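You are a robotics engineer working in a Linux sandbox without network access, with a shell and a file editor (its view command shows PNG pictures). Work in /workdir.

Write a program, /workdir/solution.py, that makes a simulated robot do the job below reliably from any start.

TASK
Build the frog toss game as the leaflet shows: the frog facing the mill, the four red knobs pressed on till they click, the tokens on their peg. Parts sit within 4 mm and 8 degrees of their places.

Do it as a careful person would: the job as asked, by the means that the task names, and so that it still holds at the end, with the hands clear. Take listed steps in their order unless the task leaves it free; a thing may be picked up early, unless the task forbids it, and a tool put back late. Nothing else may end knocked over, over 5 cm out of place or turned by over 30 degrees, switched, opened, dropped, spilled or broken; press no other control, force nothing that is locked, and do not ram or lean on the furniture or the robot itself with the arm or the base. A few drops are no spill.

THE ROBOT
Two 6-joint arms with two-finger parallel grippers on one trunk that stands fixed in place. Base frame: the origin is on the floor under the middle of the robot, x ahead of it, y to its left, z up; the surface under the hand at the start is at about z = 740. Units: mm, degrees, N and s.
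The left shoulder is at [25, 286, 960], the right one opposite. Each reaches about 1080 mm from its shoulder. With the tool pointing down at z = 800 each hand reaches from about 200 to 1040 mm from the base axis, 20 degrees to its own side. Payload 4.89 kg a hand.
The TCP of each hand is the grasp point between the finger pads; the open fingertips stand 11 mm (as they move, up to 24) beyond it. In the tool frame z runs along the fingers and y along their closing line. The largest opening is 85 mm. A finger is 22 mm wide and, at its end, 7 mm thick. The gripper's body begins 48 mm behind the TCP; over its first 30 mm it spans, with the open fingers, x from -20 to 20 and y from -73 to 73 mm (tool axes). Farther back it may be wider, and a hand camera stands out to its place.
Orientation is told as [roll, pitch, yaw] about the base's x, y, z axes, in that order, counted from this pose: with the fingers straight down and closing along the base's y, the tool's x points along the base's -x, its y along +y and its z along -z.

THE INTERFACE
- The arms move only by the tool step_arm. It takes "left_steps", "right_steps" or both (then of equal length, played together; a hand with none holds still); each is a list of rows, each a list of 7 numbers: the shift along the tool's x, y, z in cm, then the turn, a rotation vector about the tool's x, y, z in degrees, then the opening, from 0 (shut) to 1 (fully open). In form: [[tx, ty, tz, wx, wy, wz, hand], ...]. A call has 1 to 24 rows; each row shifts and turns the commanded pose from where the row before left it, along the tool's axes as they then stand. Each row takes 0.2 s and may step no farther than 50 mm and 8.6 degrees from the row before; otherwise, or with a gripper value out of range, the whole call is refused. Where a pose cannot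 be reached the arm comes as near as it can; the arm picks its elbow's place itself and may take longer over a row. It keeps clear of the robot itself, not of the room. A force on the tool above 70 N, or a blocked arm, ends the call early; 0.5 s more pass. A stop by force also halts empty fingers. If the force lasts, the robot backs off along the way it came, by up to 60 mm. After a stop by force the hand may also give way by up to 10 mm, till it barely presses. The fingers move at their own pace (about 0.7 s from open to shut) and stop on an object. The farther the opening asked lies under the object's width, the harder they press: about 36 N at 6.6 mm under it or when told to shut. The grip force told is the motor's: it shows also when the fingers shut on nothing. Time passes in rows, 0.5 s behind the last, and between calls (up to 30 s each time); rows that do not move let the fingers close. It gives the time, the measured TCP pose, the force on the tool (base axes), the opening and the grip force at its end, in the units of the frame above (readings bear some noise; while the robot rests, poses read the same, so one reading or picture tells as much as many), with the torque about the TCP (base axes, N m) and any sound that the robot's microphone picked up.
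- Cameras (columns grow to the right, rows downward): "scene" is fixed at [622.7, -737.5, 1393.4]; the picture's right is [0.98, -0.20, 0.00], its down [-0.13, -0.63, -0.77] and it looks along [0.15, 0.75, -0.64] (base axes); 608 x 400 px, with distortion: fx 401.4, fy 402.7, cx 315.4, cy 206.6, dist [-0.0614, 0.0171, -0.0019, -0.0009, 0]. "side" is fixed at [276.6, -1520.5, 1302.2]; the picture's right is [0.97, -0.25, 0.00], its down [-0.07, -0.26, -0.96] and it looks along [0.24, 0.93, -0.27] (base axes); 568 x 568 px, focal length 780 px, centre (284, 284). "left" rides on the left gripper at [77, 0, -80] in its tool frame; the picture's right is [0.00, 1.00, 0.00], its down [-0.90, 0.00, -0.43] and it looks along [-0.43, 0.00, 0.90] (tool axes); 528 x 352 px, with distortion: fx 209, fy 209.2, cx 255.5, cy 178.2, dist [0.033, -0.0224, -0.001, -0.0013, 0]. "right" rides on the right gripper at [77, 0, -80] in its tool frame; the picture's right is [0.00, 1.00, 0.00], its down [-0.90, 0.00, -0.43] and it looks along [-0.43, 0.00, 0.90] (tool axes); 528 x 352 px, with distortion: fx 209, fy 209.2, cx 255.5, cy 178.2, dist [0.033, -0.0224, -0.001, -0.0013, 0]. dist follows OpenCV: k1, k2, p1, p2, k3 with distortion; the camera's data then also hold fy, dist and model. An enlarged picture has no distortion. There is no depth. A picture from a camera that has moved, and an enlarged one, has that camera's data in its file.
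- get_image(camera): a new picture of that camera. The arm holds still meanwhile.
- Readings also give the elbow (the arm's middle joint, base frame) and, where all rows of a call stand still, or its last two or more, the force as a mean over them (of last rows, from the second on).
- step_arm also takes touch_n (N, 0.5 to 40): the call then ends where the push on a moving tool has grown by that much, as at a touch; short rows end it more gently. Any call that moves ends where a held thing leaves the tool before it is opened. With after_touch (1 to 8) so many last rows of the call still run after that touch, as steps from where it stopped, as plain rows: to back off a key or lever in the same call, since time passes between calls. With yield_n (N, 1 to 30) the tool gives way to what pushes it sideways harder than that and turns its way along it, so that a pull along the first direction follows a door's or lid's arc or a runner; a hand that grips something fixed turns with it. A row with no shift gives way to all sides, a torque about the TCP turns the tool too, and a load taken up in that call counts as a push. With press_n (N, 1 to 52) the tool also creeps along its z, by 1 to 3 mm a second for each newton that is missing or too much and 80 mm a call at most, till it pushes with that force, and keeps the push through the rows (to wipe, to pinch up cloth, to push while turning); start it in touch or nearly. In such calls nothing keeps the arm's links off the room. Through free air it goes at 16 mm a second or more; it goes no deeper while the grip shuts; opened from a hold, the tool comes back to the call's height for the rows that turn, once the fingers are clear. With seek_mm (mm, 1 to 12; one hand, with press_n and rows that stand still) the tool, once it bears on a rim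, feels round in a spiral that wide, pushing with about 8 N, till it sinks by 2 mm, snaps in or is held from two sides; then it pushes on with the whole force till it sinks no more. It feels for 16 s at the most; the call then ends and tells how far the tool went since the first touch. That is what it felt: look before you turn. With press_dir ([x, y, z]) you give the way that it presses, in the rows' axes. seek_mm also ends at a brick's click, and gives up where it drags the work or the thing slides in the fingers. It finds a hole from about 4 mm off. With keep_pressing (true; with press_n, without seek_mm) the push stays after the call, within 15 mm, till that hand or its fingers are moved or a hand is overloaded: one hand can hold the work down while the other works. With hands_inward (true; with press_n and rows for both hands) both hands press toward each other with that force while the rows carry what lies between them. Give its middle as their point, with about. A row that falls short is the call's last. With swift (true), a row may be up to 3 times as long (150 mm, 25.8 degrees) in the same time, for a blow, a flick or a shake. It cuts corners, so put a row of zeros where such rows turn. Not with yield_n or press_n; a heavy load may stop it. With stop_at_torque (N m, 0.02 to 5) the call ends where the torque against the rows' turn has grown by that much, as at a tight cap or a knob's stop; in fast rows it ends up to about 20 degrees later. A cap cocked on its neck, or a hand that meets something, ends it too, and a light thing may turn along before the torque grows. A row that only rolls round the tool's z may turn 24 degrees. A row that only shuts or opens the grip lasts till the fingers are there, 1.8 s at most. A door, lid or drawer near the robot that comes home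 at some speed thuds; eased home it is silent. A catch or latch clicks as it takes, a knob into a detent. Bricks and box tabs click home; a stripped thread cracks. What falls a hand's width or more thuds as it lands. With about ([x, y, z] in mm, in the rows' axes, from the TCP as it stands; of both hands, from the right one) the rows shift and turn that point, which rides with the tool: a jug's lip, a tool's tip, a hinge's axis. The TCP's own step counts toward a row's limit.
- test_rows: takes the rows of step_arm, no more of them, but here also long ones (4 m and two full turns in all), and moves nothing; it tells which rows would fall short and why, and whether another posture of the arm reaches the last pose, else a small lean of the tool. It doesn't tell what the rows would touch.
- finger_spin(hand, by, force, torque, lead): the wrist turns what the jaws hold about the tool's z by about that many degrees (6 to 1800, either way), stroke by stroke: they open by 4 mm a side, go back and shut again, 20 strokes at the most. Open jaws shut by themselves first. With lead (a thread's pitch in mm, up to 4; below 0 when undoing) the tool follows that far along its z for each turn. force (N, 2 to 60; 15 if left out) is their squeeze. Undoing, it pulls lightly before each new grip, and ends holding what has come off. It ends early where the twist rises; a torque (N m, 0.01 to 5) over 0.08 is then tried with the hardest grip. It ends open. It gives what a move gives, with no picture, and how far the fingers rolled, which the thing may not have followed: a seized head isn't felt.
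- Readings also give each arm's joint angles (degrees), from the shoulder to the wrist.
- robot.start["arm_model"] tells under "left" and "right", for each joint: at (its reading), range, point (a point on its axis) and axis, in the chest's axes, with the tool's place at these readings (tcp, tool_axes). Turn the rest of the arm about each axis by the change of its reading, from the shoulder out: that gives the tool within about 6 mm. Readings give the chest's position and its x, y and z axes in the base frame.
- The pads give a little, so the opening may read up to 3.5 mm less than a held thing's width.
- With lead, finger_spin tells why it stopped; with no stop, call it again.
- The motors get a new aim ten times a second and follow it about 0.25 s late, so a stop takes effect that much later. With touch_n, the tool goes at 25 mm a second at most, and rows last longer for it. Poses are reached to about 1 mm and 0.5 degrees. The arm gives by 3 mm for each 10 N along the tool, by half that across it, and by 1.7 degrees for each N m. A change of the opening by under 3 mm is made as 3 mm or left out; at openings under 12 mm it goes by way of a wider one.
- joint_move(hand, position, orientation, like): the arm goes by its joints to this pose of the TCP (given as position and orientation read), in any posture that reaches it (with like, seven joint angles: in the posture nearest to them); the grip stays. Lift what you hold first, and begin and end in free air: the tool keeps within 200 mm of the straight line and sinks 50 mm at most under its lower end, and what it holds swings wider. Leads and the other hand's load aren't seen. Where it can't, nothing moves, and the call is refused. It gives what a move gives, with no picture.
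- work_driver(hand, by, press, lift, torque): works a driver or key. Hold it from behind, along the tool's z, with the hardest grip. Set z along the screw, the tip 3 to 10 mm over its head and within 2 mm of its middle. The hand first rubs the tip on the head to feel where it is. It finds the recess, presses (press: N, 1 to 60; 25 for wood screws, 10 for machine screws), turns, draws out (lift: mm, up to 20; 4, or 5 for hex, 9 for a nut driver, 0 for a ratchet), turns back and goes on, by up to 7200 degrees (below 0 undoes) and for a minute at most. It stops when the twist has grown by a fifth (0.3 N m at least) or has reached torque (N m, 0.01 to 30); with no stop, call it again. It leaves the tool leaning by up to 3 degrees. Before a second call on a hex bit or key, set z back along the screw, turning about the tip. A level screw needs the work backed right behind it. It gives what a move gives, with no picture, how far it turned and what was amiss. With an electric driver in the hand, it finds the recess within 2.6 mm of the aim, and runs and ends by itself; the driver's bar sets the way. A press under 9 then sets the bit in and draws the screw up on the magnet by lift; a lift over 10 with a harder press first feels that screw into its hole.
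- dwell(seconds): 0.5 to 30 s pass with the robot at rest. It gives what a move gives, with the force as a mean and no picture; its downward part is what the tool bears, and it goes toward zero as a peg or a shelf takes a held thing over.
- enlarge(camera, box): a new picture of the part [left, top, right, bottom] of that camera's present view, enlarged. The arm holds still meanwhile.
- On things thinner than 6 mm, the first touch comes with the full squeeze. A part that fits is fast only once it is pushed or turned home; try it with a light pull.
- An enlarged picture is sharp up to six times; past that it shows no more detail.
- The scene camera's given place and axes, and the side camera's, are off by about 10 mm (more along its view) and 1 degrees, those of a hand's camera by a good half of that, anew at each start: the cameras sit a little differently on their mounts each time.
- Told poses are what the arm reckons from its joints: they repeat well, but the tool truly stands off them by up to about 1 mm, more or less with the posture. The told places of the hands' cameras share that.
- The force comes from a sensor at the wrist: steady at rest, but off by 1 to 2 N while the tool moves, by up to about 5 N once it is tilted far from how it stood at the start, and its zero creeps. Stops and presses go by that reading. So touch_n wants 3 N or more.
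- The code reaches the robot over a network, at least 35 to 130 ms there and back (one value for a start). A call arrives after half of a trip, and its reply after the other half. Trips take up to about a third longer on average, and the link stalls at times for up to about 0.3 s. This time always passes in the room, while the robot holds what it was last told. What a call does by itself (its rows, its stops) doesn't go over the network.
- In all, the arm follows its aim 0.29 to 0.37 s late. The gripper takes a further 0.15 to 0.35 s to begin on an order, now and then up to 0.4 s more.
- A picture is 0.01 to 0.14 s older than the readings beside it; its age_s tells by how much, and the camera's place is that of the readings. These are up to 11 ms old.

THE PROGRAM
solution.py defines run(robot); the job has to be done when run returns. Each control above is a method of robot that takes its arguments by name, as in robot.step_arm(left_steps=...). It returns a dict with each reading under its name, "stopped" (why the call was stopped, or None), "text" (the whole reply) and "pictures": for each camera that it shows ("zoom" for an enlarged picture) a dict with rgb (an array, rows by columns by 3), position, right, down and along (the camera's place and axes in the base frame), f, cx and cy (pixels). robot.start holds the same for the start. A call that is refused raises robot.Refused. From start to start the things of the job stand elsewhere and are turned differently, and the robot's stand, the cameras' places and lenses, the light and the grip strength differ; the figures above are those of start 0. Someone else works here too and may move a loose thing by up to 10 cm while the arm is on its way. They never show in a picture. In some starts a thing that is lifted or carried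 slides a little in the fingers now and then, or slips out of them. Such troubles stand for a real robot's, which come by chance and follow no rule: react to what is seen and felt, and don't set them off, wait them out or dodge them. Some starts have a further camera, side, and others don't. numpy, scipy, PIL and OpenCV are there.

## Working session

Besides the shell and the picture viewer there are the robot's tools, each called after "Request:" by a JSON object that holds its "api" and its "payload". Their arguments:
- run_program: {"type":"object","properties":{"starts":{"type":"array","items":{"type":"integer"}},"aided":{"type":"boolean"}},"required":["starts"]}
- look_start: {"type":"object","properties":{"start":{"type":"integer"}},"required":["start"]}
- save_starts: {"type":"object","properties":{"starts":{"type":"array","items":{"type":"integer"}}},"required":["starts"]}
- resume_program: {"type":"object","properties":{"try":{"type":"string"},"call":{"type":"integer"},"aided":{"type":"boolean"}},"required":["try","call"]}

Start 0 reads:
time_s: 0.0
left_position: [592.1, 142.8, 1053.2]
left_orientation: [0.0, 0.0, 0.0]
left_wrist_force: [0.0, 0.0, 0.0]
left_torque: [0.0, 0.0, 0.0]
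left_finger_gap: 85.0
left_finger_force: 0.0
left_joint angles: [14.6, 13.7, 0.0, 87.7, 101.4, 90.0, 14.6]
left_elbow: [156.0, 388.1, 1372.9]
right_position: [540.8, -331.0, 991.2]
right_orientation: [0.0, 0.0, 0.0]
right_wrist_force: [0.0, 0.0, 0.0]
right_torque: [0.0, 0.0, 0.0]
right_finger_gap: 85.0
right_finger_force: 0.1
right_joint angles: [-5.4, 1.2, 0.0, 111.6, 112.8, 90.0, -5.4]
right_elbow: [69.1, -414.0, 1384.7]
chest position: [-0.0, -0.1, 960.0]
chest axes: [[1.0, 0.0, 0.0], [0.0, 1.0, 0.0], [0.0, 0.0, 1.0]]
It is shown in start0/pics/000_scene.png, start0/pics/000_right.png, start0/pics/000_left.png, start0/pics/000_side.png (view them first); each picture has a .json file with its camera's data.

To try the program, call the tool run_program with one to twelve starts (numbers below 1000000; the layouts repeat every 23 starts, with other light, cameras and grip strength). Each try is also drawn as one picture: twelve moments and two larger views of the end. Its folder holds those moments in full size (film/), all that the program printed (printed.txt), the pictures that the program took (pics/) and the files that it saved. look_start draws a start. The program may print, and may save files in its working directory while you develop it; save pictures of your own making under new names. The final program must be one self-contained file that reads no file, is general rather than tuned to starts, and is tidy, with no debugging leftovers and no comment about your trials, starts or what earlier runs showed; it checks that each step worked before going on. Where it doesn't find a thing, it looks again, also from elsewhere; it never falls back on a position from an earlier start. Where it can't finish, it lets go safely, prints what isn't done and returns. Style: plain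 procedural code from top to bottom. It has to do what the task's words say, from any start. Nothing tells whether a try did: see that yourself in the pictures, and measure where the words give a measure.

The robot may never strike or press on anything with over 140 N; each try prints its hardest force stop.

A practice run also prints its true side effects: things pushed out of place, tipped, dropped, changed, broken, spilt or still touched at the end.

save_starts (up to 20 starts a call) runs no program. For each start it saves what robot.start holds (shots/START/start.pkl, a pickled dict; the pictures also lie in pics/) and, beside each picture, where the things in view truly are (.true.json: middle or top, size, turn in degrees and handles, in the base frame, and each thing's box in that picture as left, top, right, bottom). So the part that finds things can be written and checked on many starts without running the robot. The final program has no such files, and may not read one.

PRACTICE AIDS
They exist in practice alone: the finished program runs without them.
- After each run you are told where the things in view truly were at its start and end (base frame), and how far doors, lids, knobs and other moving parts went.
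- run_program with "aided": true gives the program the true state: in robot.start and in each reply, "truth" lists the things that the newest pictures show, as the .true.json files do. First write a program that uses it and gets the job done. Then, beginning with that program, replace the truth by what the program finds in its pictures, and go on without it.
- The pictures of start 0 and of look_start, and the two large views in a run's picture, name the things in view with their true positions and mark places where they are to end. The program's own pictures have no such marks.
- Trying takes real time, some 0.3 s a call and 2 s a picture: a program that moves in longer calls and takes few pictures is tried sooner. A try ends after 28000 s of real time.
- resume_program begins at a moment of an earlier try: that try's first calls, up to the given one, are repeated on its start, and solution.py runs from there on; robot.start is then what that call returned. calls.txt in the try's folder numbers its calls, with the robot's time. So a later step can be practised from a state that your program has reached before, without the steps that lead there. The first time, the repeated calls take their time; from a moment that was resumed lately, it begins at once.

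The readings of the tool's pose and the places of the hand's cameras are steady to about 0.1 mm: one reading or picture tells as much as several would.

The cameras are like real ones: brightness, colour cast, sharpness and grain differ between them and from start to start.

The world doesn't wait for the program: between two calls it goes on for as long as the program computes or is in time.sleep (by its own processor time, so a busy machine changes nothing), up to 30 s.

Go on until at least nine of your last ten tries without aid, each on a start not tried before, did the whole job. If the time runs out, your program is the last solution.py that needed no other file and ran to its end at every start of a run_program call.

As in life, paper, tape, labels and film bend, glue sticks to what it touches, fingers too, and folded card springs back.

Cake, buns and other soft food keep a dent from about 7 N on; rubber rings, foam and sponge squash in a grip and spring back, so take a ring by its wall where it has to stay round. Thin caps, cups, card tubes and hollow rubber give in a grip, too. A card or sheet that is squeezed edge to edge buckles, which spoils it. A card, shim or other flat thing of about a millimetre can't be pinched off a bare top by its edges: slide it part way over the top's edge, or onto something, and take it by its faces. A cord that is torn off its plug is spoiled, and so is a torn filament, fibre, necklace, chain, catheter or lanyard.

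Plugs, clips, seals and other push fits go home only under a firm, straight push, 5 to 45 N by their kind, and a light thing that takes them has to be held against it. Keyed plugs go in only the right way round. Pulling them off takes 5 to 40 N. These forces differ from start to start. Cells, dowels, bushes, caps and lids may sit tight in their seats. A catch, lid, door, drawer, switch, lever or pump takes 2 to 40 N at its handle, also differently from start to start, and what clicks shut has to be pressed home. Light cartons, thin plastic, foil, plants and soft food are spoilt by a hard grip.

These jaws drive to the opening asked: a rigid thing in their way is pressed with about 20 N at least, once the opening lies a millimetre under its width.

```bash
cd /workdir; ls -laR . | head -50; cat start0/pics/*.json; nproc; free -g
```

```text
.:
total 16
drwxr-xr-x  4 agent agent 4096 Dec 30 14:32 .
drwxr-xr-x 22 root  root  4096 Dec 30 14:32 ..
drwxr-xr-x  2 agent agent 4096 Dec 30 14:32 pics
drwxr-xr-x  3 agent agent 4096 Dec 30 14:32 start0

./pics:
total 8
drwxr-xr-x 2 agent agent 4096 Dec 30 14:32 .
drwxr-xr-x 4 agent agent 4096 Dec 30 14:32 ..

./start0:
total 12
drwxr-xr-x 3 agent agent 4096 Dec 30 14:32 .
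drwxr-xr-x 4 agent agent 4096 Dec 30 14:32 ..
drwxr-xr-x 2 agent agent 4096 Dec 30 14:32 pics

./start0/pics:
total 1420
drwxr-xr-x 2 agent agent   4096 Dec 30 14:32 .
drwxr-xr-x 3 agent agent   4096 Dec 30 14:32 ..
-rw-r--r-- 1 agent agent    266 Jan  1  1970 000_left.json
-rw-r--r-- 1 agent agent 264865 Jan  1  1970 000_left.png
-rw-r--r-- 1 agent agent    272 Jan  1  1970 000_right.json
-rw-r--r-- 1 agent agent 285302 Jan  1  1970 000_right.png
-rw-r--r-- 1 agent agent    274 Jan  1  1970 000_scene.json
-rw-r--r-- 1 agent agent 364918 Jan  1  1970 000_scene.png
-rw-r--r-- 1 agent agent    198 Jan  1  1970 000_side.json
-rw-r--r-- 1 agent agent 507405 Jan  1  1970 000_side.png
{"position": [514.7, 141.9, 1132.0], "right": [0.0012, 1.0, 0.001], "down": [0.9029, -0.0015, 0.43], "along": [0.43, 0.0003, -0.9029], "f": 209.0, "cx": 255.5, "cy": 178.2, "fy": 209.2, "dist": [0.033, -0.0224, -0.001, -0.0013, 0], "model": "radial", "age_s": 0.032}{"position": [463.8, -331.4, 1070.6], "right": [0.0004, 1.0, 0.0005], "down": [0.9026, -0.0006, 0.4304], "along": [0.4304, 0.0003, -0.9026], "f": 209.0, "cx": 255.5, "cy": 178.2, "fy": 209.2, "dist": [0.033, -0.0224, -0.001, -0.0013, 0], "model": "radial", "age_s": 0.043}{"position": [622.7, -737.5, 1393.4], "right": [0.9804, -0.197, 0.0], "down": [-0.1264, -0.6291, -0.767], "along": [0.1511, 0.752, -0.6417], "f": 401.4, "cx": 315.4, "cy": 206.6, "fy": 402.7, "dist": [-0.0614, 0.0171, -0.0019, -0.0009, 0], "model": "radial", "age_s": 0.056}{"position": [276.6, -1520.5, 1302.2], "right": [0.9673, -0.2537, 0.0], "down": [-0.0683, -0.2603, -0.9631], "along": [0.2443, 0.9316, -0.2691], "f": 780.3, "cx": 284.0, "cy": 284.0, "age_s": 0.088}2
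               total        used        free      shared  buff/cache   available
Mem:               3           0           3           0           0           3
Swap:              0           0           0
```

View /workdir/start0/pics/000_scene.png

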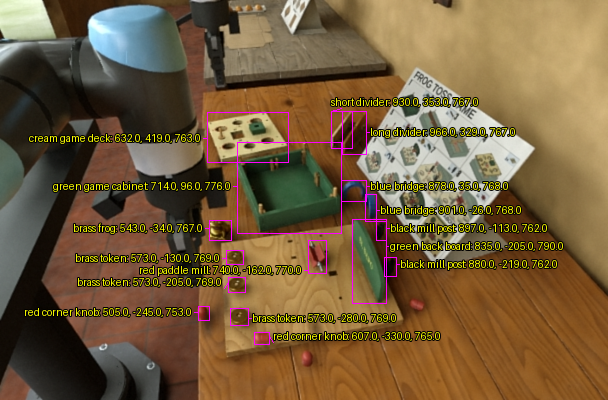

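View /workdir/start0/pics/000_right.png

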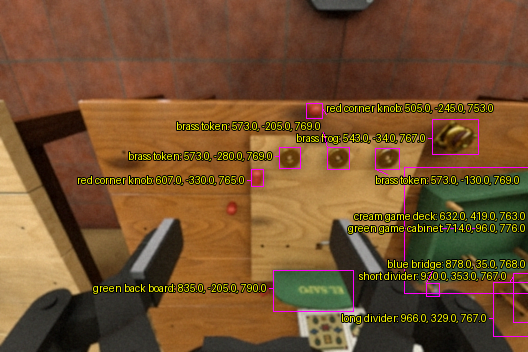

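View /workdir/start0/pics/000_left.png

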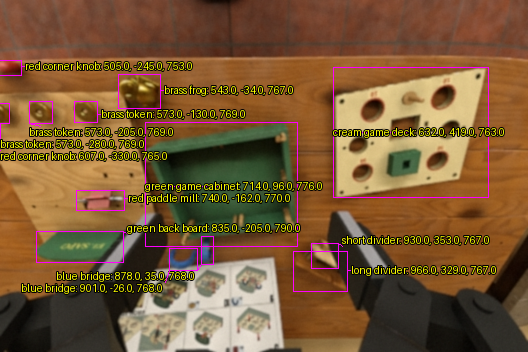

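View /workdir/start0/pics/000_side.png

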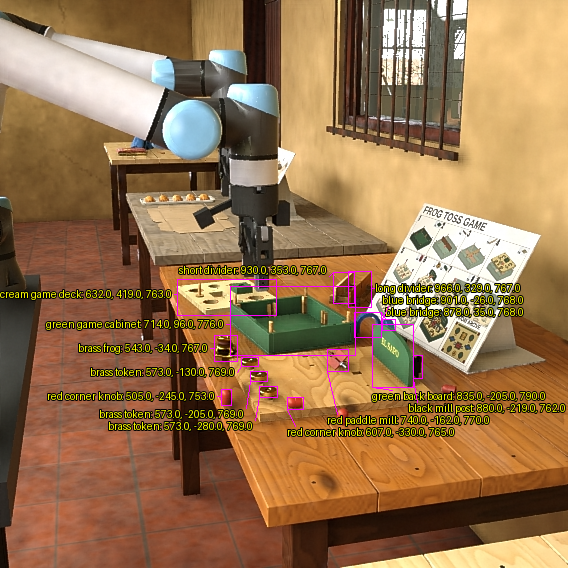

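Request:
{"api": "save_starts", "payload": {"starts": [0,1,2,3,4,5,6,7,8,9,10,11,12,13,14,15,16,17,18,19]}}

```text
shots/0: start.pkl, pics/000_scene.true.json, pics/000_right.true.json, pics/000_left.true.json, pics/000_side.true.json
shots/1: start.pkl, pics/000_scene.true.json, pics/000_right.true.json, pics/000_left.true.json, pics/000_side.true.json
shots/2: start.pkl, pics/000_scene.true.json, pics/000_right.true.json, pics/000_left.true.json, pics/000_side.true.json
shots/3: start.pkl, pics/000_scene.true.json, pics/000_right.true.json, pics/000_left.true.json, pics/000_side.true.json
shots/4: start.pkl, pics/000_scene.true.json, pics/000_right.true.json, pics/000_left.true.json, pics/000_side.true.json
shots/5: start.pkl, pics/000_scene.true.json, pics/000_right.true.json, pics/000_left.true.json, pics/000_side.true.json
shots/6: start.pkl, pics/000_scene.true.json, pics/000_right.true.json, pics/000_left.true.json, pics/000_side.true.json
shots/7: start.pkl, pics/000_scene.true.json, pics/000_right.true.json, pics/000_left.true.json, pics/000_side.true.json
shots/8: start.pkl, pics/000_scene.true.json, pics/000_right.true.json, pics/000_left.true.json, pics/000_side.true.json
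shots/9: start.pkl, pics/000_scene.true.json, pics/000_right.true.json, pics/000_left.true.json, pics/000_side.true.json
shots/10: start.pkl, pics/000_scene.true.json, pics/000_right.true.json, pics/000_left.true.json, pics/000_side.true.json
shots/11: start.pkl, pics/000_scene.true.json, pics/000_right.true.json, pics/000_left.true.json, pics/000_side.true.json
shots/12: start.pkl, pics/000_scene.true.json, pics/000_right.true.json, pics/000_left.true.json, pics/000_side.true.json
shots/13: start.pkl, pics/000_scene.true.json, pics/000_right.true.json, pics/000_left.true.json, pics/000_side.true.json
shots/14: start.pkl, pics/000_scene.true.json, pics/000_right.true.json, pics/000_left.true.json, pics/000_side.true.json
shots/15: start.pkl, pics/000_scene.true.json, pics/000_right.true.json, pics/000_left.true.json, pics/000_side.true.json
shots/16: start.pkl, pics/000_scene.true.json, pics/000_right.true.json, pics/000_left.true.json, pics/000_side.true.json
shots/17: start.pkl, pics/000_scene.true.json, pics/000_right.true.json, pics/000_left.true.json, pics/000_side.true.json
shots/18: start.pkl, pics/000_scene.true.json, pics/000_right.true.json, pics/000_left.true.json, pics/000_side.true.json
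shots/19: start.pkl, pics/000_scene.true.json, pics/000_right.true.json, pics/000_left.true.json, pics/000_side.true.json
```

```bash
cd /workdir; ls -R shots | head -40; cat shots/0/pics/*scene*.true.json; python3 -c "import cv2, scipy, numpy, sys; print(cv2.__version__, scipy.__version__, numpy.__version__, sys.version)"; pip list 2>/dev/null; which gcc g++ cc
```

```text
shots:
0
1
10
11
12
13
14
15
16
17
18
19
2
3
4
5
6
7
8
9

shots/0:
pics
start.pkl

shots/0/pics:
000_left.json
000_left.png
000_left.true.json
000_right.json
000_right.png
000_right.true.json
000_scene.json
000_scene.png
000_scene.true.json
000_side.json
000_side.png
000_side.true.json

{"time_s": 0.0, "things": [{"name": "green game cabinet", "centre": [714.0, 96.0, 776.0], "size": [240.0, 200.0, 73.0], "yaw": -81.0, "tilt": 0, "foot_top_z": [740.0, 813.0], "box": [237, 142, 341, 233]}, {"name": "long divider", "centre": [966.0, 329.0, 767.0], "size": [219.0, 6.0, 38.0], "yaw": -124.0, "tilt": 0, "foot_top_z": [748.0, 786.0], "box": [342, 111, 366, 154]}, {"name": "short divider", "centre": [930.0, 353.0, 767.0], "size": [179.0, 6.0, 38.0], "yaw": -124.0, "tilt": 0, "foot_top_z": [748.0, 786.0], "box": [331, 111, 352, 148]}, {"name": "cream game deck", "centre": [632.0, 419.0, 763.0], "size": [240.0, 200.0, 46.0], "yaw": -80.0, "tilt": 0, "foot_top_z": [740.0, 786.0], "box": [207, 112, 288, 162]}, {"name": "green back board", "centre": [835.0, -205.0, 790.0], "size": [180.0, 8.0, 91.0], "yaw": -90.0, "tilt": 0, "foot_top_z": [745.0, 836.0], "box": [352, 219, 386, 303]}, {"name": "brass frog", "centre": [543.0, -34.0, 767.0], "size": [41.0, 46.0, 54.0], "yaw": -26.0, "tilt": 0, "foot_top_z": [740.0, 794.0], "box": [209, 220, 231, 240]}, {"name": "black mill post", "centre": [897.0, -113.0, 762.0], "size":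 [12.0, 16.0, 44.0], "yaw": 129.0, "tilt": 0, "foot_top_z": [740.0, 784.0], "box": [376, 221, 386, 240]}, {"name": "blue bridge", "centre": [878.0, 35.0, 768.0], "size": [58.0, 14.0, 56.0], "yaw": 178.0, "tilt": 0, "foot_top_z": [740.0, 796.0], "box": [341, 180, 366, 201]}, {"name": "black mill post", "centre": [880.0, -219.0, 762.0], "size": [12.0, 16.0, 44.0], "yaw": 96.0, "tilt": 0, "foot_top_z": [740.0, 784.0], "box": [384, 257, 396, 276]}, {"name": "blue bridge", "centre": [901.0, -26.0, 768.0], "size": [58.0, 14.0, 56.0], "yaw": 84.0, "tilt": 0, "foot_top_z": [740.0, 796.0], "box": [365, 194, 376, 221]}, {"name": "red paddle mill", "centre": [740.0, -162.0, 770.0], "size": [92.0, 28.0, 28.0], "yaw": -86.0, "tilt": 0, "foot_top_z": [756.0, 784.0], "box": [308, 240, 326, 273]}, {"name": "brass token", "centre": [573.0, -130.0, 769.0], "size": [32.0, 32.0, 7.0], "yaw": -90.0, "tilt": 0, "foot_top_z": [766.0, 773.0], "box": [226, 250, 243, 264]}, {"name": "brass token", "centre": [573.0, -205.0, 769.0], "size": [32.0, 32.0, 7.0], "yaw": -90.0, "tilt": 0, "foot_top_z": [766.0, 773.0], "box": [228, 277, 245, 292]}, {"name": "brass token", "centre": [573.0, -280.0, 769.0], "size": [32.0, 32.0, 7.0], "yaw": -90.0, "tilt": 0, "foot_top_z": [766.0, 773.0], "box": [230, 308, 248, 325]}, {"name": "red corner knob", "centre": [607.0, -330.0, 765.0], "size": [19.0, 19.0, 25.0], "yaw": -3.0, "tilt": 88, "foot_top_z": [755.0, 775.0], "box": [254, 332, 269, 344]}, {"name": "red corner knob", "centre": [505.0, -245.0, 753.0], "size": [19.0, 19.0, 25.0], "yaw": -160.0, "tilt": 0, "foot_top_z": [740.0, 765.0], "box": [198, 306, 209, 320]}]}4.12.0 1.16.1 2.3.5 3.13.15 (main, Aug  5 2026, 12:25:43) [GCC 15.3.0]which: no gcc in (/usr/local/sbin:/usr/local/bin:/usr/sbin:/usr/bin:/sbin:/bin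)
which: no g++ in (/usr/local/sbin:/usr/local/bin:/usr/sbin:/usr/bin:/sbin:/bin)
which: no cc in (/usr/local/sbin:/usr/local/bin:/usr/sbin:/usr/bin:/sbin:/bin)
```

Request:
{"api": "save_starts", "payload": {"starts": [20,21,22,23,24,25]}}

```text
shots/20: start.pkl, pics/000_scene.true.json, pics/000_right.true.json, pics/000_left.true.json, pics/000_side.true.json
shots/21: start.pkl, pics/000_scene.true.json, pics/000_right.true.json, pics/000_left.true.json, pics/000_side.true.json
shots/22: start.pkl, pics/000_scene.true.json, pics/000_right.true.json, pics/000_left.true.json, pics/000_side.true.json
shots/23: start.pkl, pics/000_scene.true.json, pics/000_right.true.json, pics/000_left.true.json, pics/000_side.true.json
shots/24: start.pkl, pics/000_scene.true.json, pics/000_right.true.json, pics/000_left.true.json, pics/000_side.true.json
shots/25: start.pkl, pics/000_scene.true.json, pics/000_right.true.json, pics/000_left.true.json, pics/000_side.true.json
```

```bash
cd /workdir; python3 -c "
import pickle
d=pickle.load(open('shots/0/start.pkl','rb'))
for k,v in d.items():
    if k=='pictures':
        for c,p in v.items(): print(c,{a:(b if a!='rgb' else b.shape) for a,b in p.items()})
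    else: print(k,':',v)
"
python3 - <<'E'
import cv2,numpy as np
ims=[cv2.imread(f'/workdir/shots/{i}/pics/000_scene.png') for i in range(12)]
print([i.shape for i in ims])
ims=[cv2.resize(i,(608,400)) for i in ims]
cv2.imwrite('/workdir/m.png',np.vstack([np.hstack(ims[i:i+3]) for i in range(0,12,3)]))
E
```

```text
stopped : None
text : time_s: 0.0
left_position: [592.1, 142.8, 1053.2]
left_orientation: [0.0, 0.0, 0.0]
left_wrist_force: [0.0, 0.0, 0.0]
left_torque: [0.0, 0.0, 0.0]
left_finger_gap: 85.0
left_finger_force: 0.0
left_joint angles: [14.6, 13.7, 0.0, 87.7, 101.4, 90.0, 14.6]
left_elbow: [156.0, 388.1, 1372.9]
right_position: [540.8, -331.0, 991.2]
right_orientation: [0.0, 0.0, 0.0]
right_wrist_force: [0.0, 0.0, 0.0]
right_torque: [0.0, 0.0, 0.0]
right_finger_gap: 85.0
right_finger_force: 0.1
right_joint angles: [-5.4, 1.2, 0.0, 111.6, 112.8, 90.0, -5.4]
right_elbow: [69.1, -414.0, 1384.7]
chest position: [-0.0, -0.1, 960.0]
chest axes: [[1.0, 0.0, 0.0], [0.0, 1.0, 0.0], [0.0, 0.0, 1.0]]
time_s : 0.0
left_position : [592.1, 142.8, 1053.2]
left_orientation : [0.0, 0.0, 0.0]
left_wrist_force : [0.0, 0.0, 0.0]
left_torque : [0.0, 0.0, 0.0]
left_finger_gap : 85.0
left_finger_force : 0.0
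left_joint angles : [14.6, 13.7, 0.0, 87.7, 101.4, 90.0, 14.6]
left_elbow : [156.0, 388.1, 1372.9]
right_position : [540.8, -331.0, 991.2]
right_orientation : [0.0, 0.0, 0.0]
right_wrist_force : [0.0, 0.0, 0.0]
right_torque : [0.0, 0.0, 0.0]
right_finger_gap : 85.0
right_finger_force : 0.1
right_joint angles : [-5.4, 1.2, 0.0, 111.6, 112.8, 90.0, -5.4]
right_elbow : [69.1, -414.0, 1384.7]
chest position : [-0.0, -0.1, 960.0]
chest axes : [[1.0, 0.0, 0.0], [0.0, 1.0, 0.0], [0.0, 0.0, 1.0]]
scene {'position': array([ 622.7, -737.5, 1393.4]), 'right': array([ 0.9804, -0.197 ,  0.    ]), 'down': array([-0.1264, -0.6291, -0.767 ]), 'along': array([ 0.1511,  0.752 , -0.6417]), 'f': 401.4, 'cx': 315.4, 'cy': 206.6, 'fy': 402.7, 'dist': array([-0.0614,  0.0171, -0.0019, -0.0009,  0.    ]), 'model': 'radial', 'age_s': 0.056, 'rgb': (400, 608, 3)}
right {'position': array([ 463.8, -331.4, 1070.6]), 'right': array([4.e-04, 1.e+00, 5.e-04]), 'down': array([ 9.026e-01, -6.000e-04,  4.304e-01]), 'along': array([ 4.304e-01,  3.000e-04, -9.026e-01]), 'f': 209.0, 'cx': 255.5, 'cy': 178.2, 'fy': 209.2, 'dist': array([ 0.033 , -0.0224, -0.001 , -0.0013,  0.    ]), 'model': 'radial', 'age_s': 0.043, 'rgb': (352, 528, 3)}
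left {'position': array([ 514.7,  141.9, 1132. ]), 'right': array([0.0012, 1.    , 0.001 ]), 'down': array([ 0.9029, -0.0015,  0.43  ]), 'along': array([ 4.300e-01,  3.000e-04, -9.029e-01]), 'f': 209.0, 'cx': 255.5, 'cy': 178.2, 'fy': 209.2, 'dist': array([ 0.033 , -0.0224, -0.001 , -0.0013,  0.    ]), 'model': 'radial', 'age_s': 0.032, 'rgb': (352, 528, 3)}
side {'position': array([  276.6, -1520.5,  1302.2]), 'right': array([ 0.9673, -0.2537,  0.    ]), 'down': array([-0.0683, -0.2603, -0.9631]), 'along': array([ 0.2443,  0.9316, -0.2691]), 'f': 780.3, 'cx': 284.0, 'cy': 284.0, 'age_s': 0.088, 'rgb': (568, 568, 3)}
arm_model : {'left': {'at': [14.63, 13.7, 0.0, 87.74, 101.42, 90.0, 14.62], 'range': [[-170.0, 170.0], [-95.0, 112.0], [0.0, 0.0], [2.0, 164.0], [-66.0, 273.0], [-170.0, 170.0], [-175.0, 175.0]], 'point': [[60.0, 420.0, 0.0], [25.1, 286.5, 0.0], [25.1, 286.5, 0.0], [155.6, 387.8, 412.9], [527.4, 290.7, 335.2], [495.3, 167.8, 335.2], [592.0, 142.6, 235.2]], 'axis': [[0.0, 0.0, -1.0], [0.2527, 0.9676, 0.0], [0.0, 0.0, 0.0], [0.2527, 0.9676, 0.0], [-0.2527, -0.9676, 0.0], [0.9676, -0.2527, -0.0002], [0.0002, -0.0001, 1.0]], 'slides': [False, False, False, False, False, False, False], 'tcp': [592.0, 142.6, 93.1], 'tool_axes': [[-1.0, 0.0002, 0.0002], [0.0002, 1.0, 0.0001], [-0.0002, 0.0001, -1.0]]}, 'right': {'at': [-5.41, 1.17, 0.0, 111.58, 112.77, 90.01, -5.44], 'range': [[-170.0, 170.0], [-95.0, 112.0], [0.0, 0.0], [2.0, 164.0], [-66.0, 273.0], [-170.0, 170.0], [-175.0, 175.0]], 'point': [[60.0, -420.0, 0.0], [73.0, -282.6, 0.0], [73.0, -282.6, 0.0], [69.3, -413.9, 424.9], [429.2, -447.9, 273.3], [441.2, -321.5, 273.3], [540.7, -331.0, 173.4]], 'axis': [[0.0, 0.0, 1.0], [0.0943, 0.9955, 0.0], [0.0, 0.0, 0.0], [0.0943, 0.9955, 0.0], [-0.0943, -0.9955, 0.0], [-0.9955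, 0.0943, -0.0004], [0.0003, -0.0002, -1.0]], 'slides': [False, False, False, False, False, False, False], 'tcp': [540.8, -331.0, 31.3], 'tool_axes': [[-1.0, -0.0005, -0.0003], [-0.0005, 1.0, -0.0002], [0.0003, -0.0002, -1.0]]}}
[(400, 608, 3), (400, 608, 3), (400, 608, 3), (400, 608, 3), (400, 608, 3), (400, 608, 3), (400, 608, 3), (400, 608, 3), (400, 608, 3), (400, 608, 3), (400, 608, 3), (400, 608, 3)]
```

View /workdir/m.png

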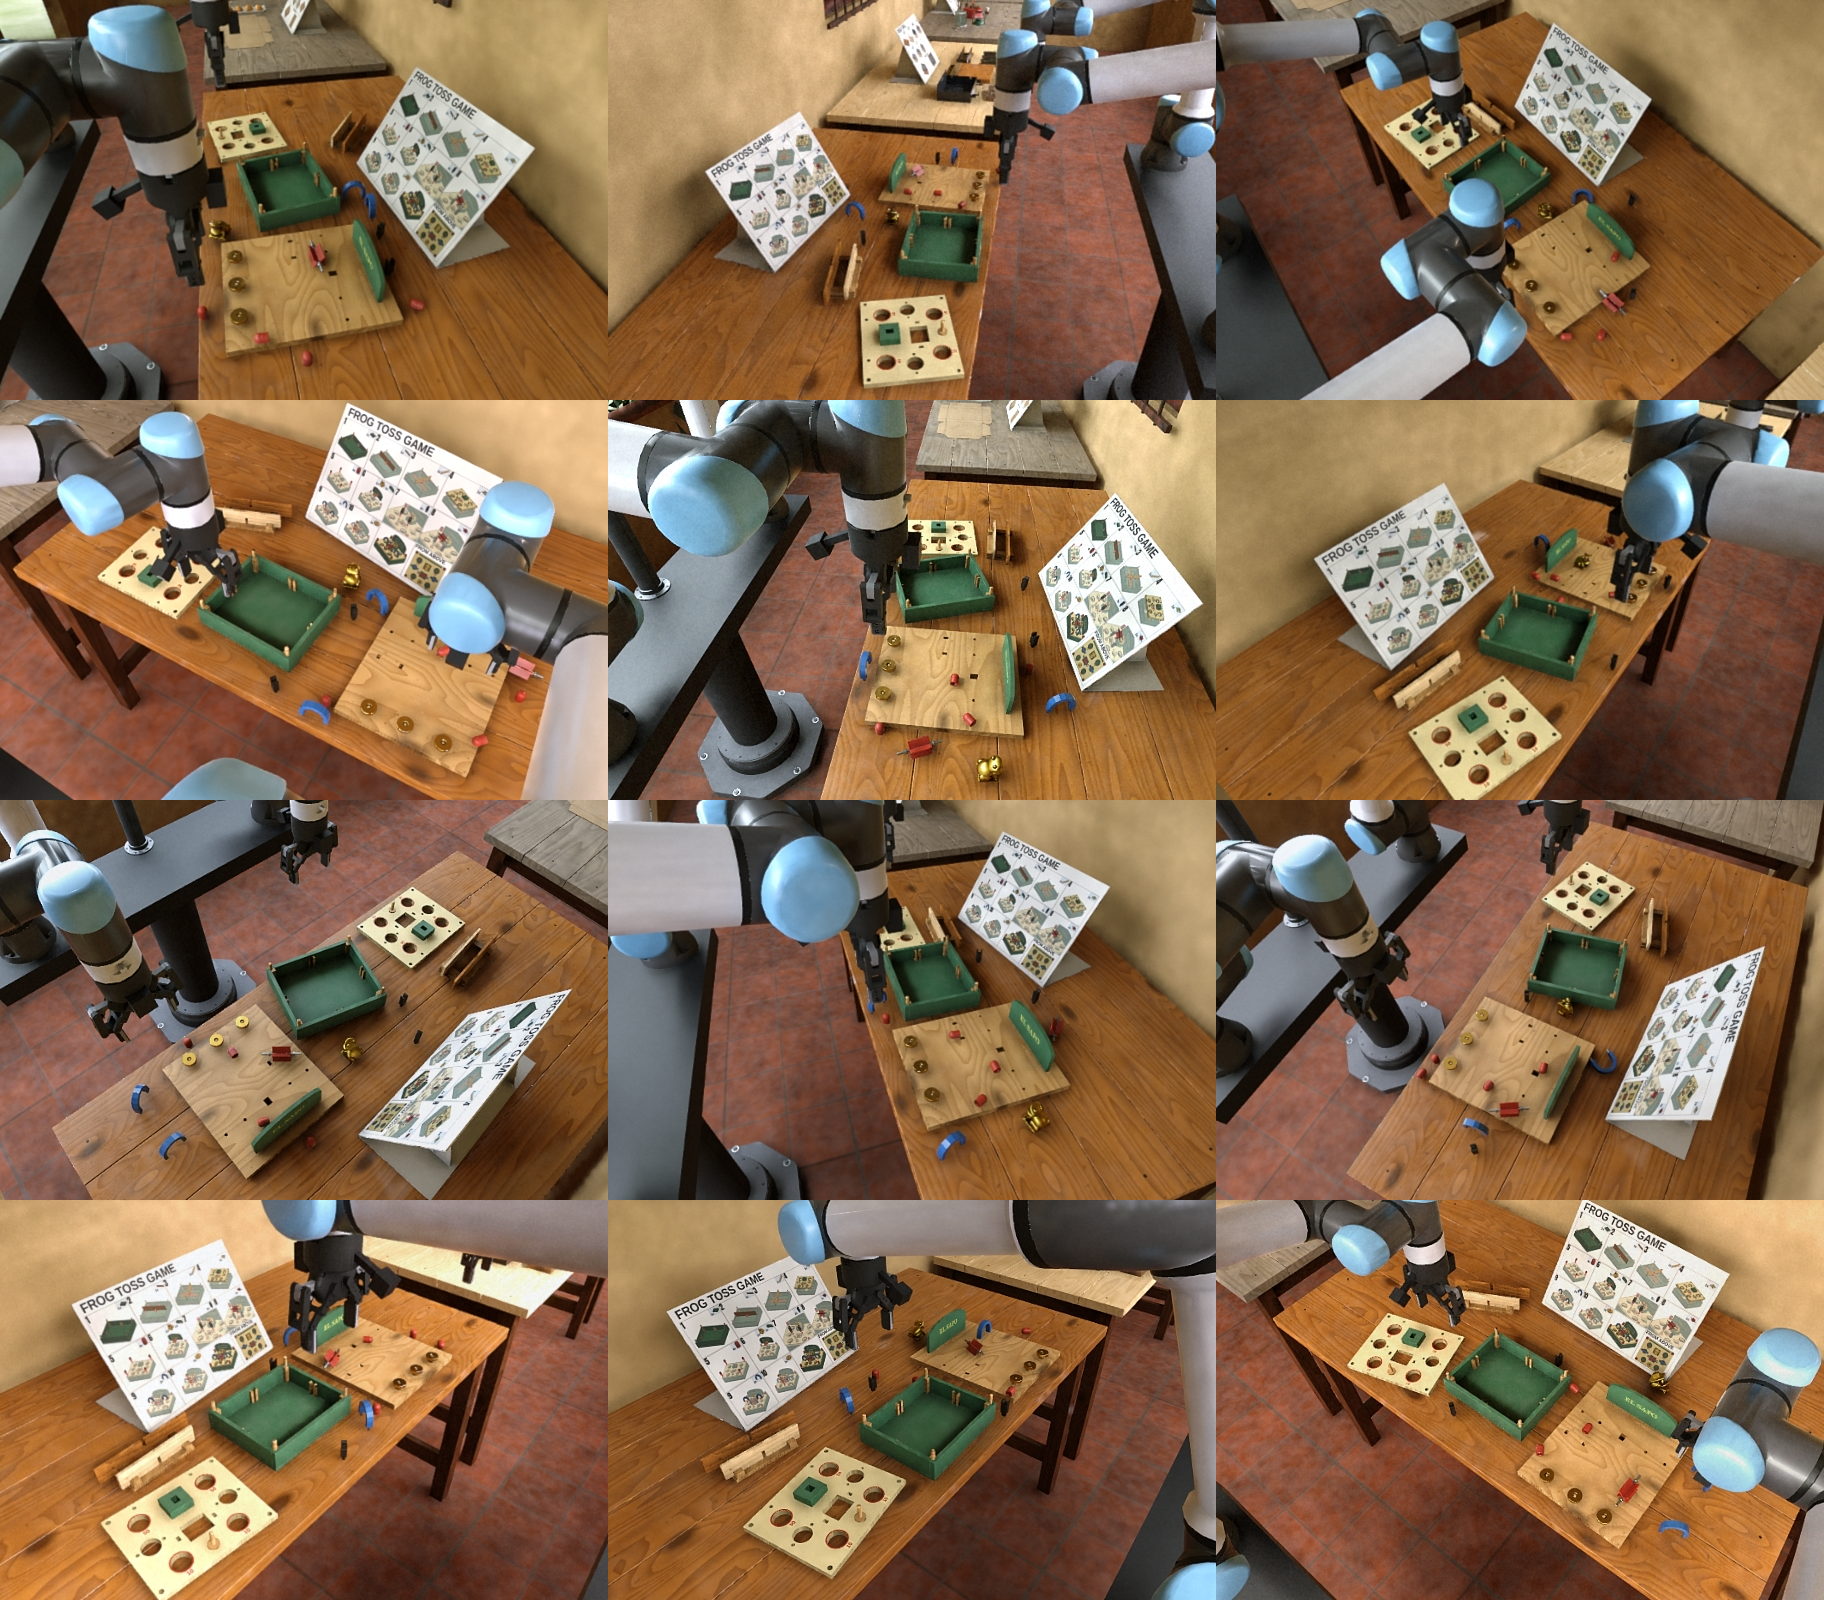

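```bash
cd /workdir; cat > tab.py <<'E'
import json,glob,pickle
for s in range(26):
    T={}
    for f in glob.glob(f'shots/{s}/pics/*.true.json'):
        for t in json.load(open(f))['things']:
            T[(t['name'],tuple(t['centre']))]=t
    d=pickle.load(open(f'shots/{s}/start.pkl','rb'))
    print('---',s,list(d['pictures']),d['left_position'],d['right_position'],d['chest position'],d['left_orientation'],d['right_orientation'])
    if s<6 :
      for k in sorted(T):
        t=T[k]; print('  ',t['name'],t['centre'],t['yaw'],t['tilt'],t['foot_top_z'],{a:b for a,b in t.items() if a not in('name','centre','yaw','tilt','foot_top_z','box','size')})
E
python3 tab.py
```

```text
--- 0 ['scene', 'right', 'left', 'side'] [592.1, 142.8, 1053.2] [540.8, -331.0, 991.2] [-0.0, -0.1, 960.0] [0.0, 0.0, 0.0] [0.0, 0.0, 0.0]
   black mill post [880.0, -219.0, 762.0] 96.0 0 [740.0, 784.0] {}
   black mill post [897.0, -113.0, 762.0] 129.0 0 [740.0, 784.0] {}
   blue bridge [878.0, 35.0, 768.0] 178.0 0 [740.0, 796.0] {}
   blue bridge [901.0, -26.0, 768.0] 84.0 0 [740.0, 796.0] {}
   brass frog [543.0, -34.0, 767.0] -26.0 0 [740.0, 794.0] {}
   brass token [573.0, -280.0, 769.0] -90.0 0 [766.0, 773.0] {}
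   brass token [573.0, -205.0, 769.0] -90.0 0 [766.0, 773.0] {}
   brass token [573.0, -130.0, 769.0] -90.0 0 [766.0, 773.0] {}
   cream game deck [632.0, 419.0, 763.0] -80.0 0 [740.0, 786.0] {}
   green back board [835.0, -205.0, 790.0] -90.0 0 [745.0, 836.0] {}
   green game cabinet [714.0, 96.0, 776.0] -81.0 0 [740.0, 813.0] {}
   long divider [966.0, 329.0, 767.0] -124.0 0 [748.0, 786.0] {}
   red corner knob [505.0, -245.0, 753.0] -160.0 0 [740.0, 765.0] {}
   red corner knob [607.0, -330.0, 765.0] -3.0 88 [755.0, 775.0] {}
   red paddle mill [740.0, -162.0, 770.0] -86.0 0 [756.0, 784.0] {}
   short divider [930.0, 353.0, 767.0] -124.0 0 [748.0, 786.0] {}
--- 1 ['scene', 'right', 'left', 'side'] [572.7, 225.8, 1039.9] [541.2, -246.9, 1028.6] [0.0, -0.1, 960.0] [0.0, 0.0, 0.0] [0.0, 0.0, 0.0]
   black mill post [828.0, -366.0, 762.0] -7.0 0 [740.0, 784.0] {}
   black mill post [940.0, 161.0, 762.0] -153.0 0 [740.0, 784.0] {}
   blue bridge [771.0, -390.0, 768.0] -94.0 0 [740.0, 796.0] {}
   blue bridge [1003.0, 37.0, 768.0] 165.0 0 [740.0, 796.0] {}
   brass frog [891.0, 46.0, 767.0] -175.0 0 [740.0, 794.0] {}
   brass token [665.0, -261.0, 769.0] -91.0 0 [766.0, 773.0] {}
   brass token [667.0, -186.0, 769.0] -91.0 0 [766.0, 773.0] {}
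   brass token [668.0, -111.0, 769.0] -91.0 0 [766.0, 773.0] {}
   cream game deck [741.0, 481.0, 763.0] -71.0 0 [740.0, 786.0] {}
   green back board [929.0, -191.0, 790.0] -91.0 0 [745.0, 836.0] {}
   green game cabinet [721.0, 148.0, 776.0] -87.0 0 [740.0, 813.0] {}
   long divider [970.0, 317.0, 767.0] -80.0 0 [748.0, 786.0] {}
   red corner knob [607.0, -337.0, 749.0] -162.0 89 [736.0, 763.0] {}
   red corner knob [785.0, -118.0, 765.0] -90.0 88 [754.0, 777.0] {}
   red paddle mill [874.0, -246.0, 770.0] 70.0 0 [756.0, 784.0] {}
   short divider [927.0, 309.0, 767.0] -80.0 0 [748.0, 786.0] {}
--- 2 ['scene', 'right', 'left', 'side'] [701.6, 210.8, 997.9] [510.1, -232.3, 1053.3] [0.1, 0.2, 959.9] [0.0, 0.0, 0.0] [0.0, 0.0, 0.0]
   black mill post [866.0, -324.0, 762.0] -43.0 0 [740.0, 784.0] {}
   black mill post [1067.0, -105.0, 762.0] 42.0 0 [740.0, 784.0] {}
   blue bridge [735.0, 22.0, 768.0] -7.0 0 [740.0, 796.0] {}
   blue bridge [968.0, -7.0, 747.0] -43.0 90 [740.0, 754.0] {}
   brass frog [847.0, 11.0, 767.0] -41.0 0 [740.0, 794.0] {}
   brass token [673.0, -230.0, 769.0] -90.0 0 [766.0, 773.0] {}
   brass token [673.0, -155.0, 769.0] -90.0 0 [766.0, 773.0] {}
   brass token [673.0, -80.0, 769.0] -90.0 0 [766.0, 773.0] {}
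   cream game deck [751.0, 481.0, 763.0] 97.0 0 [740.0, 786.0] {}
   green back board [935.0, -155.0, 790.0] -90.0 0 [745.0, 836.0] {}
   green game cabinet [796.0, 177.0, 776.0] 7.0 0 [740.0, 813.0] {}
   long divider [953.0, 435.0, 767.0] -84.0 0 [748.0, 786.0] {}
   red corner knob [736.0, -355.0, 749.0] -51.0 88 [738.0, 760.0] {}
   red corner knob [901.0, -217.0, 765.0] -57.0 88 [754.0, 777.0] {}
   red paddle mill [812.0, -310.0, 762.0] 108.0 25 [729.0, 795.0] {}
   short divider [909.0, 430.0, 767.0] -84.0 0 [748.0, 786.0] {}
--- 3 ['scene', 'right', 'left', 'side'] [544.0, 133.9, 987.9] [604.4, -301.7, 998.5] [0.0, -0.1, 960.1] [0.0, 0.0, 0.0] [0.0, 0.1, 0.0]
   black mill post [529.0, 4.0, 762.0] -36.0 0 [740.0, 784.0] {}
   black mill post [767.0, -50.0, 762.0] 129.0 0 [740.0, 784.0] {}
   blue bridge [514.0, -95.0, 768.0] 97.0 0 [740.0, 796.0] {}
   blue bridge [819.0, -82.0, 768.0] 65.0 0 [740.0, 796.0] {}
   brass frog [855.0, -2.0, 767.0] 107.0 0 [740.0, 794.0] {}
   brass token [573.0, -330.0, 769.0] -90.0 0 [766.0, 773.0] {}
   brass token [573.0, -255.0, 769.0] -90.0 0 [766.0, 773.0] {}
   brass token [573.0, -180.0, 769.0] -90.0 0 [766.0, 773.0] {}
   cream game deck [674.0, 411.0, 763.0] 90.0 0 [740.0, 786.0] {}
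   green back board [835.0, -255.0, 790.0] -90.0 0 [745.0, 836.0] {}
   green game cabinet [685.0, 114.0, 776.0] 86.0 0 [740.0, 813.0] {}
   long divider [948.0, 342.0, 767.0] -72.0 0 [748.0, 786.0] {}
   red corner knob [750.0, -430.0, 753.0] -40.0 0 [740.0, 765.0] {}
   red corner knob [766.0, -257.0, 764.0] -152.0 101 [749.0, 779.0] {}
   red paddle mill [812.0, -414.0, 757.0] 94.0 9 [736.0, 778.0] {}
   short divider [907.0, 328.0, 767.0] -72.0 0 [748.0, 786.0] {}
--- 4 ['scene', 'right', 'left', 'side'] [519.1, 211.4, 1054.0] [604.6, -283.1, 1071.2] [0.1, -0.0, 960.1] [0.0, 0.1, 0.1] [0.0, 0.0, 0.0]
   black mill post [902.0, 177.0, 762.0] -40.0 0 [740.0, 784.0] {}
   black mill post [908.0, -37.0, 762.0] -159.0 0 [740.0, 784.0] {}
   blue bridge [520.0, -155.0, 768.0] -92.0 0 [740.0, 796.0] {}
   blue bridge [947.0, -217.0, 768.0] -167.0 0 [740.0, 796.0] {}
   brass frog [795.0, -370.0, 767.0] 96.0 0 [740.0, 794.0] {}
   brass token [573.0, -230.0, 769.0] -90.0 0 [766.0, 773.0] {}
   brass token [573.0, -155.0, 769.0] -90.0 0 [766.0, 773.0] {}
   brass token [573.0, -80.0, 769.0] -90.0 0 [766.0, 773.0] {}
   cream game deck [643.0, 410.0, 763.0] 5.0 0 [740.0, 786.0] {}
   green back board [835.0, -155.0, 790.0] -90.0 0 [745.0, 836.0] {}
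   green game cabinet [669.0, 139.0, 776.0] -161.0 0 [740.0, 813.0] {}
   long divider [866.0, 388.0, 767.0] -93.0 0 [748.0, 786.0] {}
   red corner knob [578.0, -302.0, 753.0] 70.0 0 [740.0, 765.0] {}
   red corner knob [755.0, -270.0, 765.0] -46.0 88 [755.0, 775.0] {}
   red paddle mill [663.0, -335.0, 754.0] 24.0 0 [740.0, 768.0] {}
   short divider [822.0, 390.0, 767.0] -93.0 0 [748.0, 786.0] {}
--- 5 ['scene', 'right', 'left', 'side'] [524.9, 196.6, 1076.1] [518.5, -340.2, 1045.0] [-0.0, 0.0, 959.9] [0.0, 0.0, 0.0] [0.0, 0.0, -0.1]
   black mill post [562.0, 108.0, 762.0] -170.0 0 [740.0, 784.0] {}
   black mill post [573.0, -255.0, 762.0] 167.0 0 [740.0, 784.0] {}
   blue bridge [731.0, -418.0, 768.0] 14.0 0 [740.0, 796.0] {}
   blue bridge [976.0, -210.0, 768.0] 172.0 0 [740.0, 796.0] {}
   brass frog [818.0, -193.0, 771.0] -88.0 0 [744.0, 798.0] {}
   brass token [626.0, -124.0, 769.0] -88.0 0 [766.0, 773.0] {}
   brass token [629.0, -199.0, 769.0] -88.0 0 [766.0, 773.0] {}
   brass token [631.0, -274.0, 769.0] -88.0 0 [766.0, 773.0] {}
   cream game deck [694.0, 422.0, 763.0] -106.0 0 [740.0, 786.0] {}
   green back board [890.0, -191.0, 790.0] -88.0 0 [745.0, 836.0] {}
   green game cabinet [758.0, 125.0, 776.0] 13.0 0 [740.0, 813.0] {}
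   long divider [922.0, 385.0, 767.0] -97.0 0 [748.0, 786.0] {}
   red corner knob [791.0, -17.0, 749.0] 11.0 88 [738.0, 761.0] {}
   red corner knob [846.0, -85.0, 765.0] -81.0 88 [754.0, 777.0] {}
   red paddle mill [809.0, -357.0, 755.0] -47.0 90 [738.0, 773.0] {}
   short divider [879.0, 390.0, 767.0] -97.0 0 [748.0, 786.0] {}
--- 6 ['scene', 'right', 'left', 'side'] [536.0, 163.9, 1005.8] [680.3, -319.1, 1060.2] [0.1, -0.1, 960.0] [0.0, 0.0, 0.0] [0.0, 0.0, 0.0]
--- 7 ['scene', 'right', 'left', 'side'] [690.8, 380.9, 1015.6] [531.1, -177.2, 1056.2] [0.2, 0.1, 959.8] [0.0, 0.0, 0.0] [-0.1, 0.0, 0.0]
--- 8 ['scene', 'right', 'left', 'side'] [642.9, 257.8, 1077.8] [521.3, -205.2, 1077.2] [-0.2, -0.0, 960.0] [-0.1, 0.0, 0.0] [0.0, 0.1, 0.0]
--- 9 ['scene', 'right', 'left', 'side'] [603.6, 272.1, 1093.6] [620.6, -271.9, 998.7] [-0.1, -0.1, 960.0] [0.0, 0.0, 0.0] [0.0, 0.0, 0.0]
--- 10 ['scene', 'right', 'left', 'side'] [697.1, 218.7, 1009.7] [502.8, -247.8, 1075.6] [0.1, -0.0, 960.0] [0.0, 0.0, 0.0] [0.0, 0.0, 0.0]
--- 11 ['scene', 'right', 'left', 'side'] [695.1, 333.8, 992.0] [696.1, -273.8, 1009.1] [-0.1, 0.2, 960.0] [-0.1, -0.1, 0.0] [0.0, 0.0, 0.0]
--- 12 ['scene', 'right', 'left', 'side'] [537.8, 290.7, 1072.5] [639.3, -216.7, 1022.2] [0.0, -0.0, 959.9] [0.0, 0.0, 0.0] [0.0, 0.1, 0.0]
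--- 13 ['scene', 'right', 'left', 'side'] [662.5, 307.4, 1093.7] [512.5, -226.8, 1079.4] [0.1, 0.1, 960.2] [0.0, 0.1, 0.0] [0.0, 0.0, 0.0]
--- 14 ['scene', 'right', 'left', 'side'] [663.8, 228.3, 1066.0] [557.7, -366.1, 1003.3] [0.0, 0.0, 960.1] [0.0, -0.1, 0.0] [0.2, 0.0, -0.2]
--- 15 ['scene', 'right', 'left', 'side'] [655.0, 320.2, 1002.5] [694.2, -321.3, 1005.3] [0.0, 0.1, 959.9] [-0.1, 0.0, 0.0] [0.0, 0.0, 0.0]
--- 16 ['scene', 'right', 'left', 'side'] [582.7, 186.5, 1021.3] [588.4, -439.0, 1037.7] [-0.1, -0.0, 959.8] [0.0, 0.0, 0.0] [0.0, 0.0, 0.0]
--- 17 ['scene', 'right', 'left', 'side'] [511.6, 229.3, 1073.7] [532.6, -174.3, 1032.1] [-0.2, 0.0, 960.0] [0.0, 0.0, 0.0] [0.0, 0.0, 0.1]
--- 18 ['scene', 'right', 'left', 'side'] [532.5, 175.5, 1066.2] [577.9, -246.2, 1087.1] [-0.1, -0.1, 960.1] [0.0, 0.0, 0.0] [0.0, 0.0, 0.0]
--- 19 ['scene', 'right', 'left', 'side'] [563.8, 233.5, 1021.6] [509.9, -232.5, 1030.9] [-0.1, -0.1, 959.9] [0.0, 0.0, 0.0] [0.0, 0.1, 0.0]
--- 20 ['scene', 'right', 'left', 'side'] [712.5, 257.1, 996.1] [680.6, -274.6, 1042.1] [-0.1, -0.1, 959.8] [0.0, 0.0, 0.0] [0.0, 0.0, 0.0]
--- 21 ['scene', 'right', 'left', 'side'] [614.5, 132.6, 1028.6] [589.4, -370.3, 1037.3] [0.1, -0.2, 960.0] [-0.1, 0.0, 0.1] [-0.2, 0.0, 0.0]
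--- 22 ['scene', 'right', 'left', 'side'] [570.5, 357.9, 1068.8] [582.9, -171.9, 1071.8] [0.0, -0.1, 960.0] [0.0, 0.0, 0.0] [0.1, 0.0, 0.0]
--- 23 ['scene', 'right', 'left', 'side'] [607.1, 197.5, 1018.0] [668.3, -368.0, 1081.3] [-0.2, 0.0, 959.9] [0.1, 0.0, 0.0] [-0.2, 0.0, 0.1]
--- 24 ['scene', 'right', 'left', 'side'] [541.4, 145.6, 1003.6] [533.8, -302.6, 1091.0] [-0.1, 0.1, 960.1] [0.0, 0.0, 0.0] [0.0, -0.1, 0.0]
--- 25 ['scene', 'right', 'left', 'side'] [528.6, 186.4, 1053.8] [667.6, -359.8, 1000.9] [-0.1, -0.1, 960.2] [0.0, 0.0, 0.0] [-0.2, -0.1, 0.0]
```

Request:
{"api": "look_start", "payload": {"start": 3}}

```text
time_s: 0.0
left_position: [544.0, 133.9, 987.9]
left_orientation: [0.0, 0.0, 0.0]
left_wrist_force: [0.0, 0.0, 0.0]
left_torque: [0.0, 0.0, 0.0]
left_finger_gap: 85.3
left_finger_force: 0.0
left_joint angles: [16.8, 11.2, 0.0, 100.8, 112.0, 90.0, 16.8]
left_elbow: [137.0, 389.0, 1377.1]
right_position: [604.4, -301.7, 998.5]
right_orientation: [0.0, 0.1, 0.0]
right_wrist_force: [0.0, 0.0, 0.0]
right_torque: [0.0, 0.0, 0.0]
right_finger_gap: 85.3
right_finger_force: 0.0
right_joint angles: [-1.6, 10.0, 0.0, 100.5, 110.5, 90.0, -1.6]
right_elbow: [134.0, -415.0, 1378.9]
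chest position: [0.0, -0.1, 960.1]
chest axes: [[1.0, 0.0, 0.0], [0.0, 1.0, 0.0], [0.0, 0.0, 1.0]]
pictures: runs/003_start3/pics/000_scene.png, runs/003_start3/pics/000_right.png, runs/003_start3/pics/000_left.png, runs/003_start3/pics/000_side.png
```

```bash
cd /workdir; cat > solution.py <<'E'
import numpy as np, pickle, os, sys
from scipy.spatial.transform import Rotation as Rot
R0=np.diag([-1.,1,-1])
def ori(o): return Rot.from_euler('xyz',o,degrees=True).as_matrix()@R0
def goto(robot,last,hand,p,R,grip=1.0):
    p0=np.array(last[hand+'_position']);Ra=ori(last[hand+'_orientation'])
    rv=Rot.from_matrix(Ra.T@R).as_rotvec()
    n=int(max(1,np.ceil(np.linalg.norm(p-p0)/40),np.ceil(np.degrees(np.linalg.norm(rv))/8)))
    rows=[];Rc=Ra
    for i in range(n):
        rows.append([*(Rc.T@(p-p0)/n/10),*np.degrees(rv/n),grip]);Rc=Rc@Rot.from_rotvec(rv/n).as_matrix()
    for i in range(0,n,24):
        last=robot.step_arm(**{hand+'_steps':rows[i:i+24]})
    return last
def run(robot):
    print(os.getcwd(),os.listdir('.'),sys.version)
    print([a for a in dir(robot) if not a.startswith('_')])
    last=robot.start
    print(last.keys())
    last=goto(robot,last,'right',np.array([450,-450,1100.]),R0)
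    print(last['text']); print(last.keys(), list(last['pictures']))
    last=goto(robot,last,'left',np.array([750,100,1000.]),ori([0,-25,0]))
    print(last['text'])
    r=robot.get_image(camera='left')
    print(r['text'],r.keys())
    for x in (88,264):
      for y in (0,117,234):
        r=robot.enlarge(camera='left',box=[x,y,x+176,y+117])
    print(r['text'],{a:(b if a!='rgb' else b.shape) for a,b in r['pictures']['zoom'].items()})
    r=robot.get_image(camera='scene')
    r=robot.enlarge(camera='scene',box=[300,0,510,200])
    print(r['text'],{a:(b if a!='rgb' else b.shape) for a,b in r['pictures']['zoom'].items()})
E
```

```text
(no output)
```

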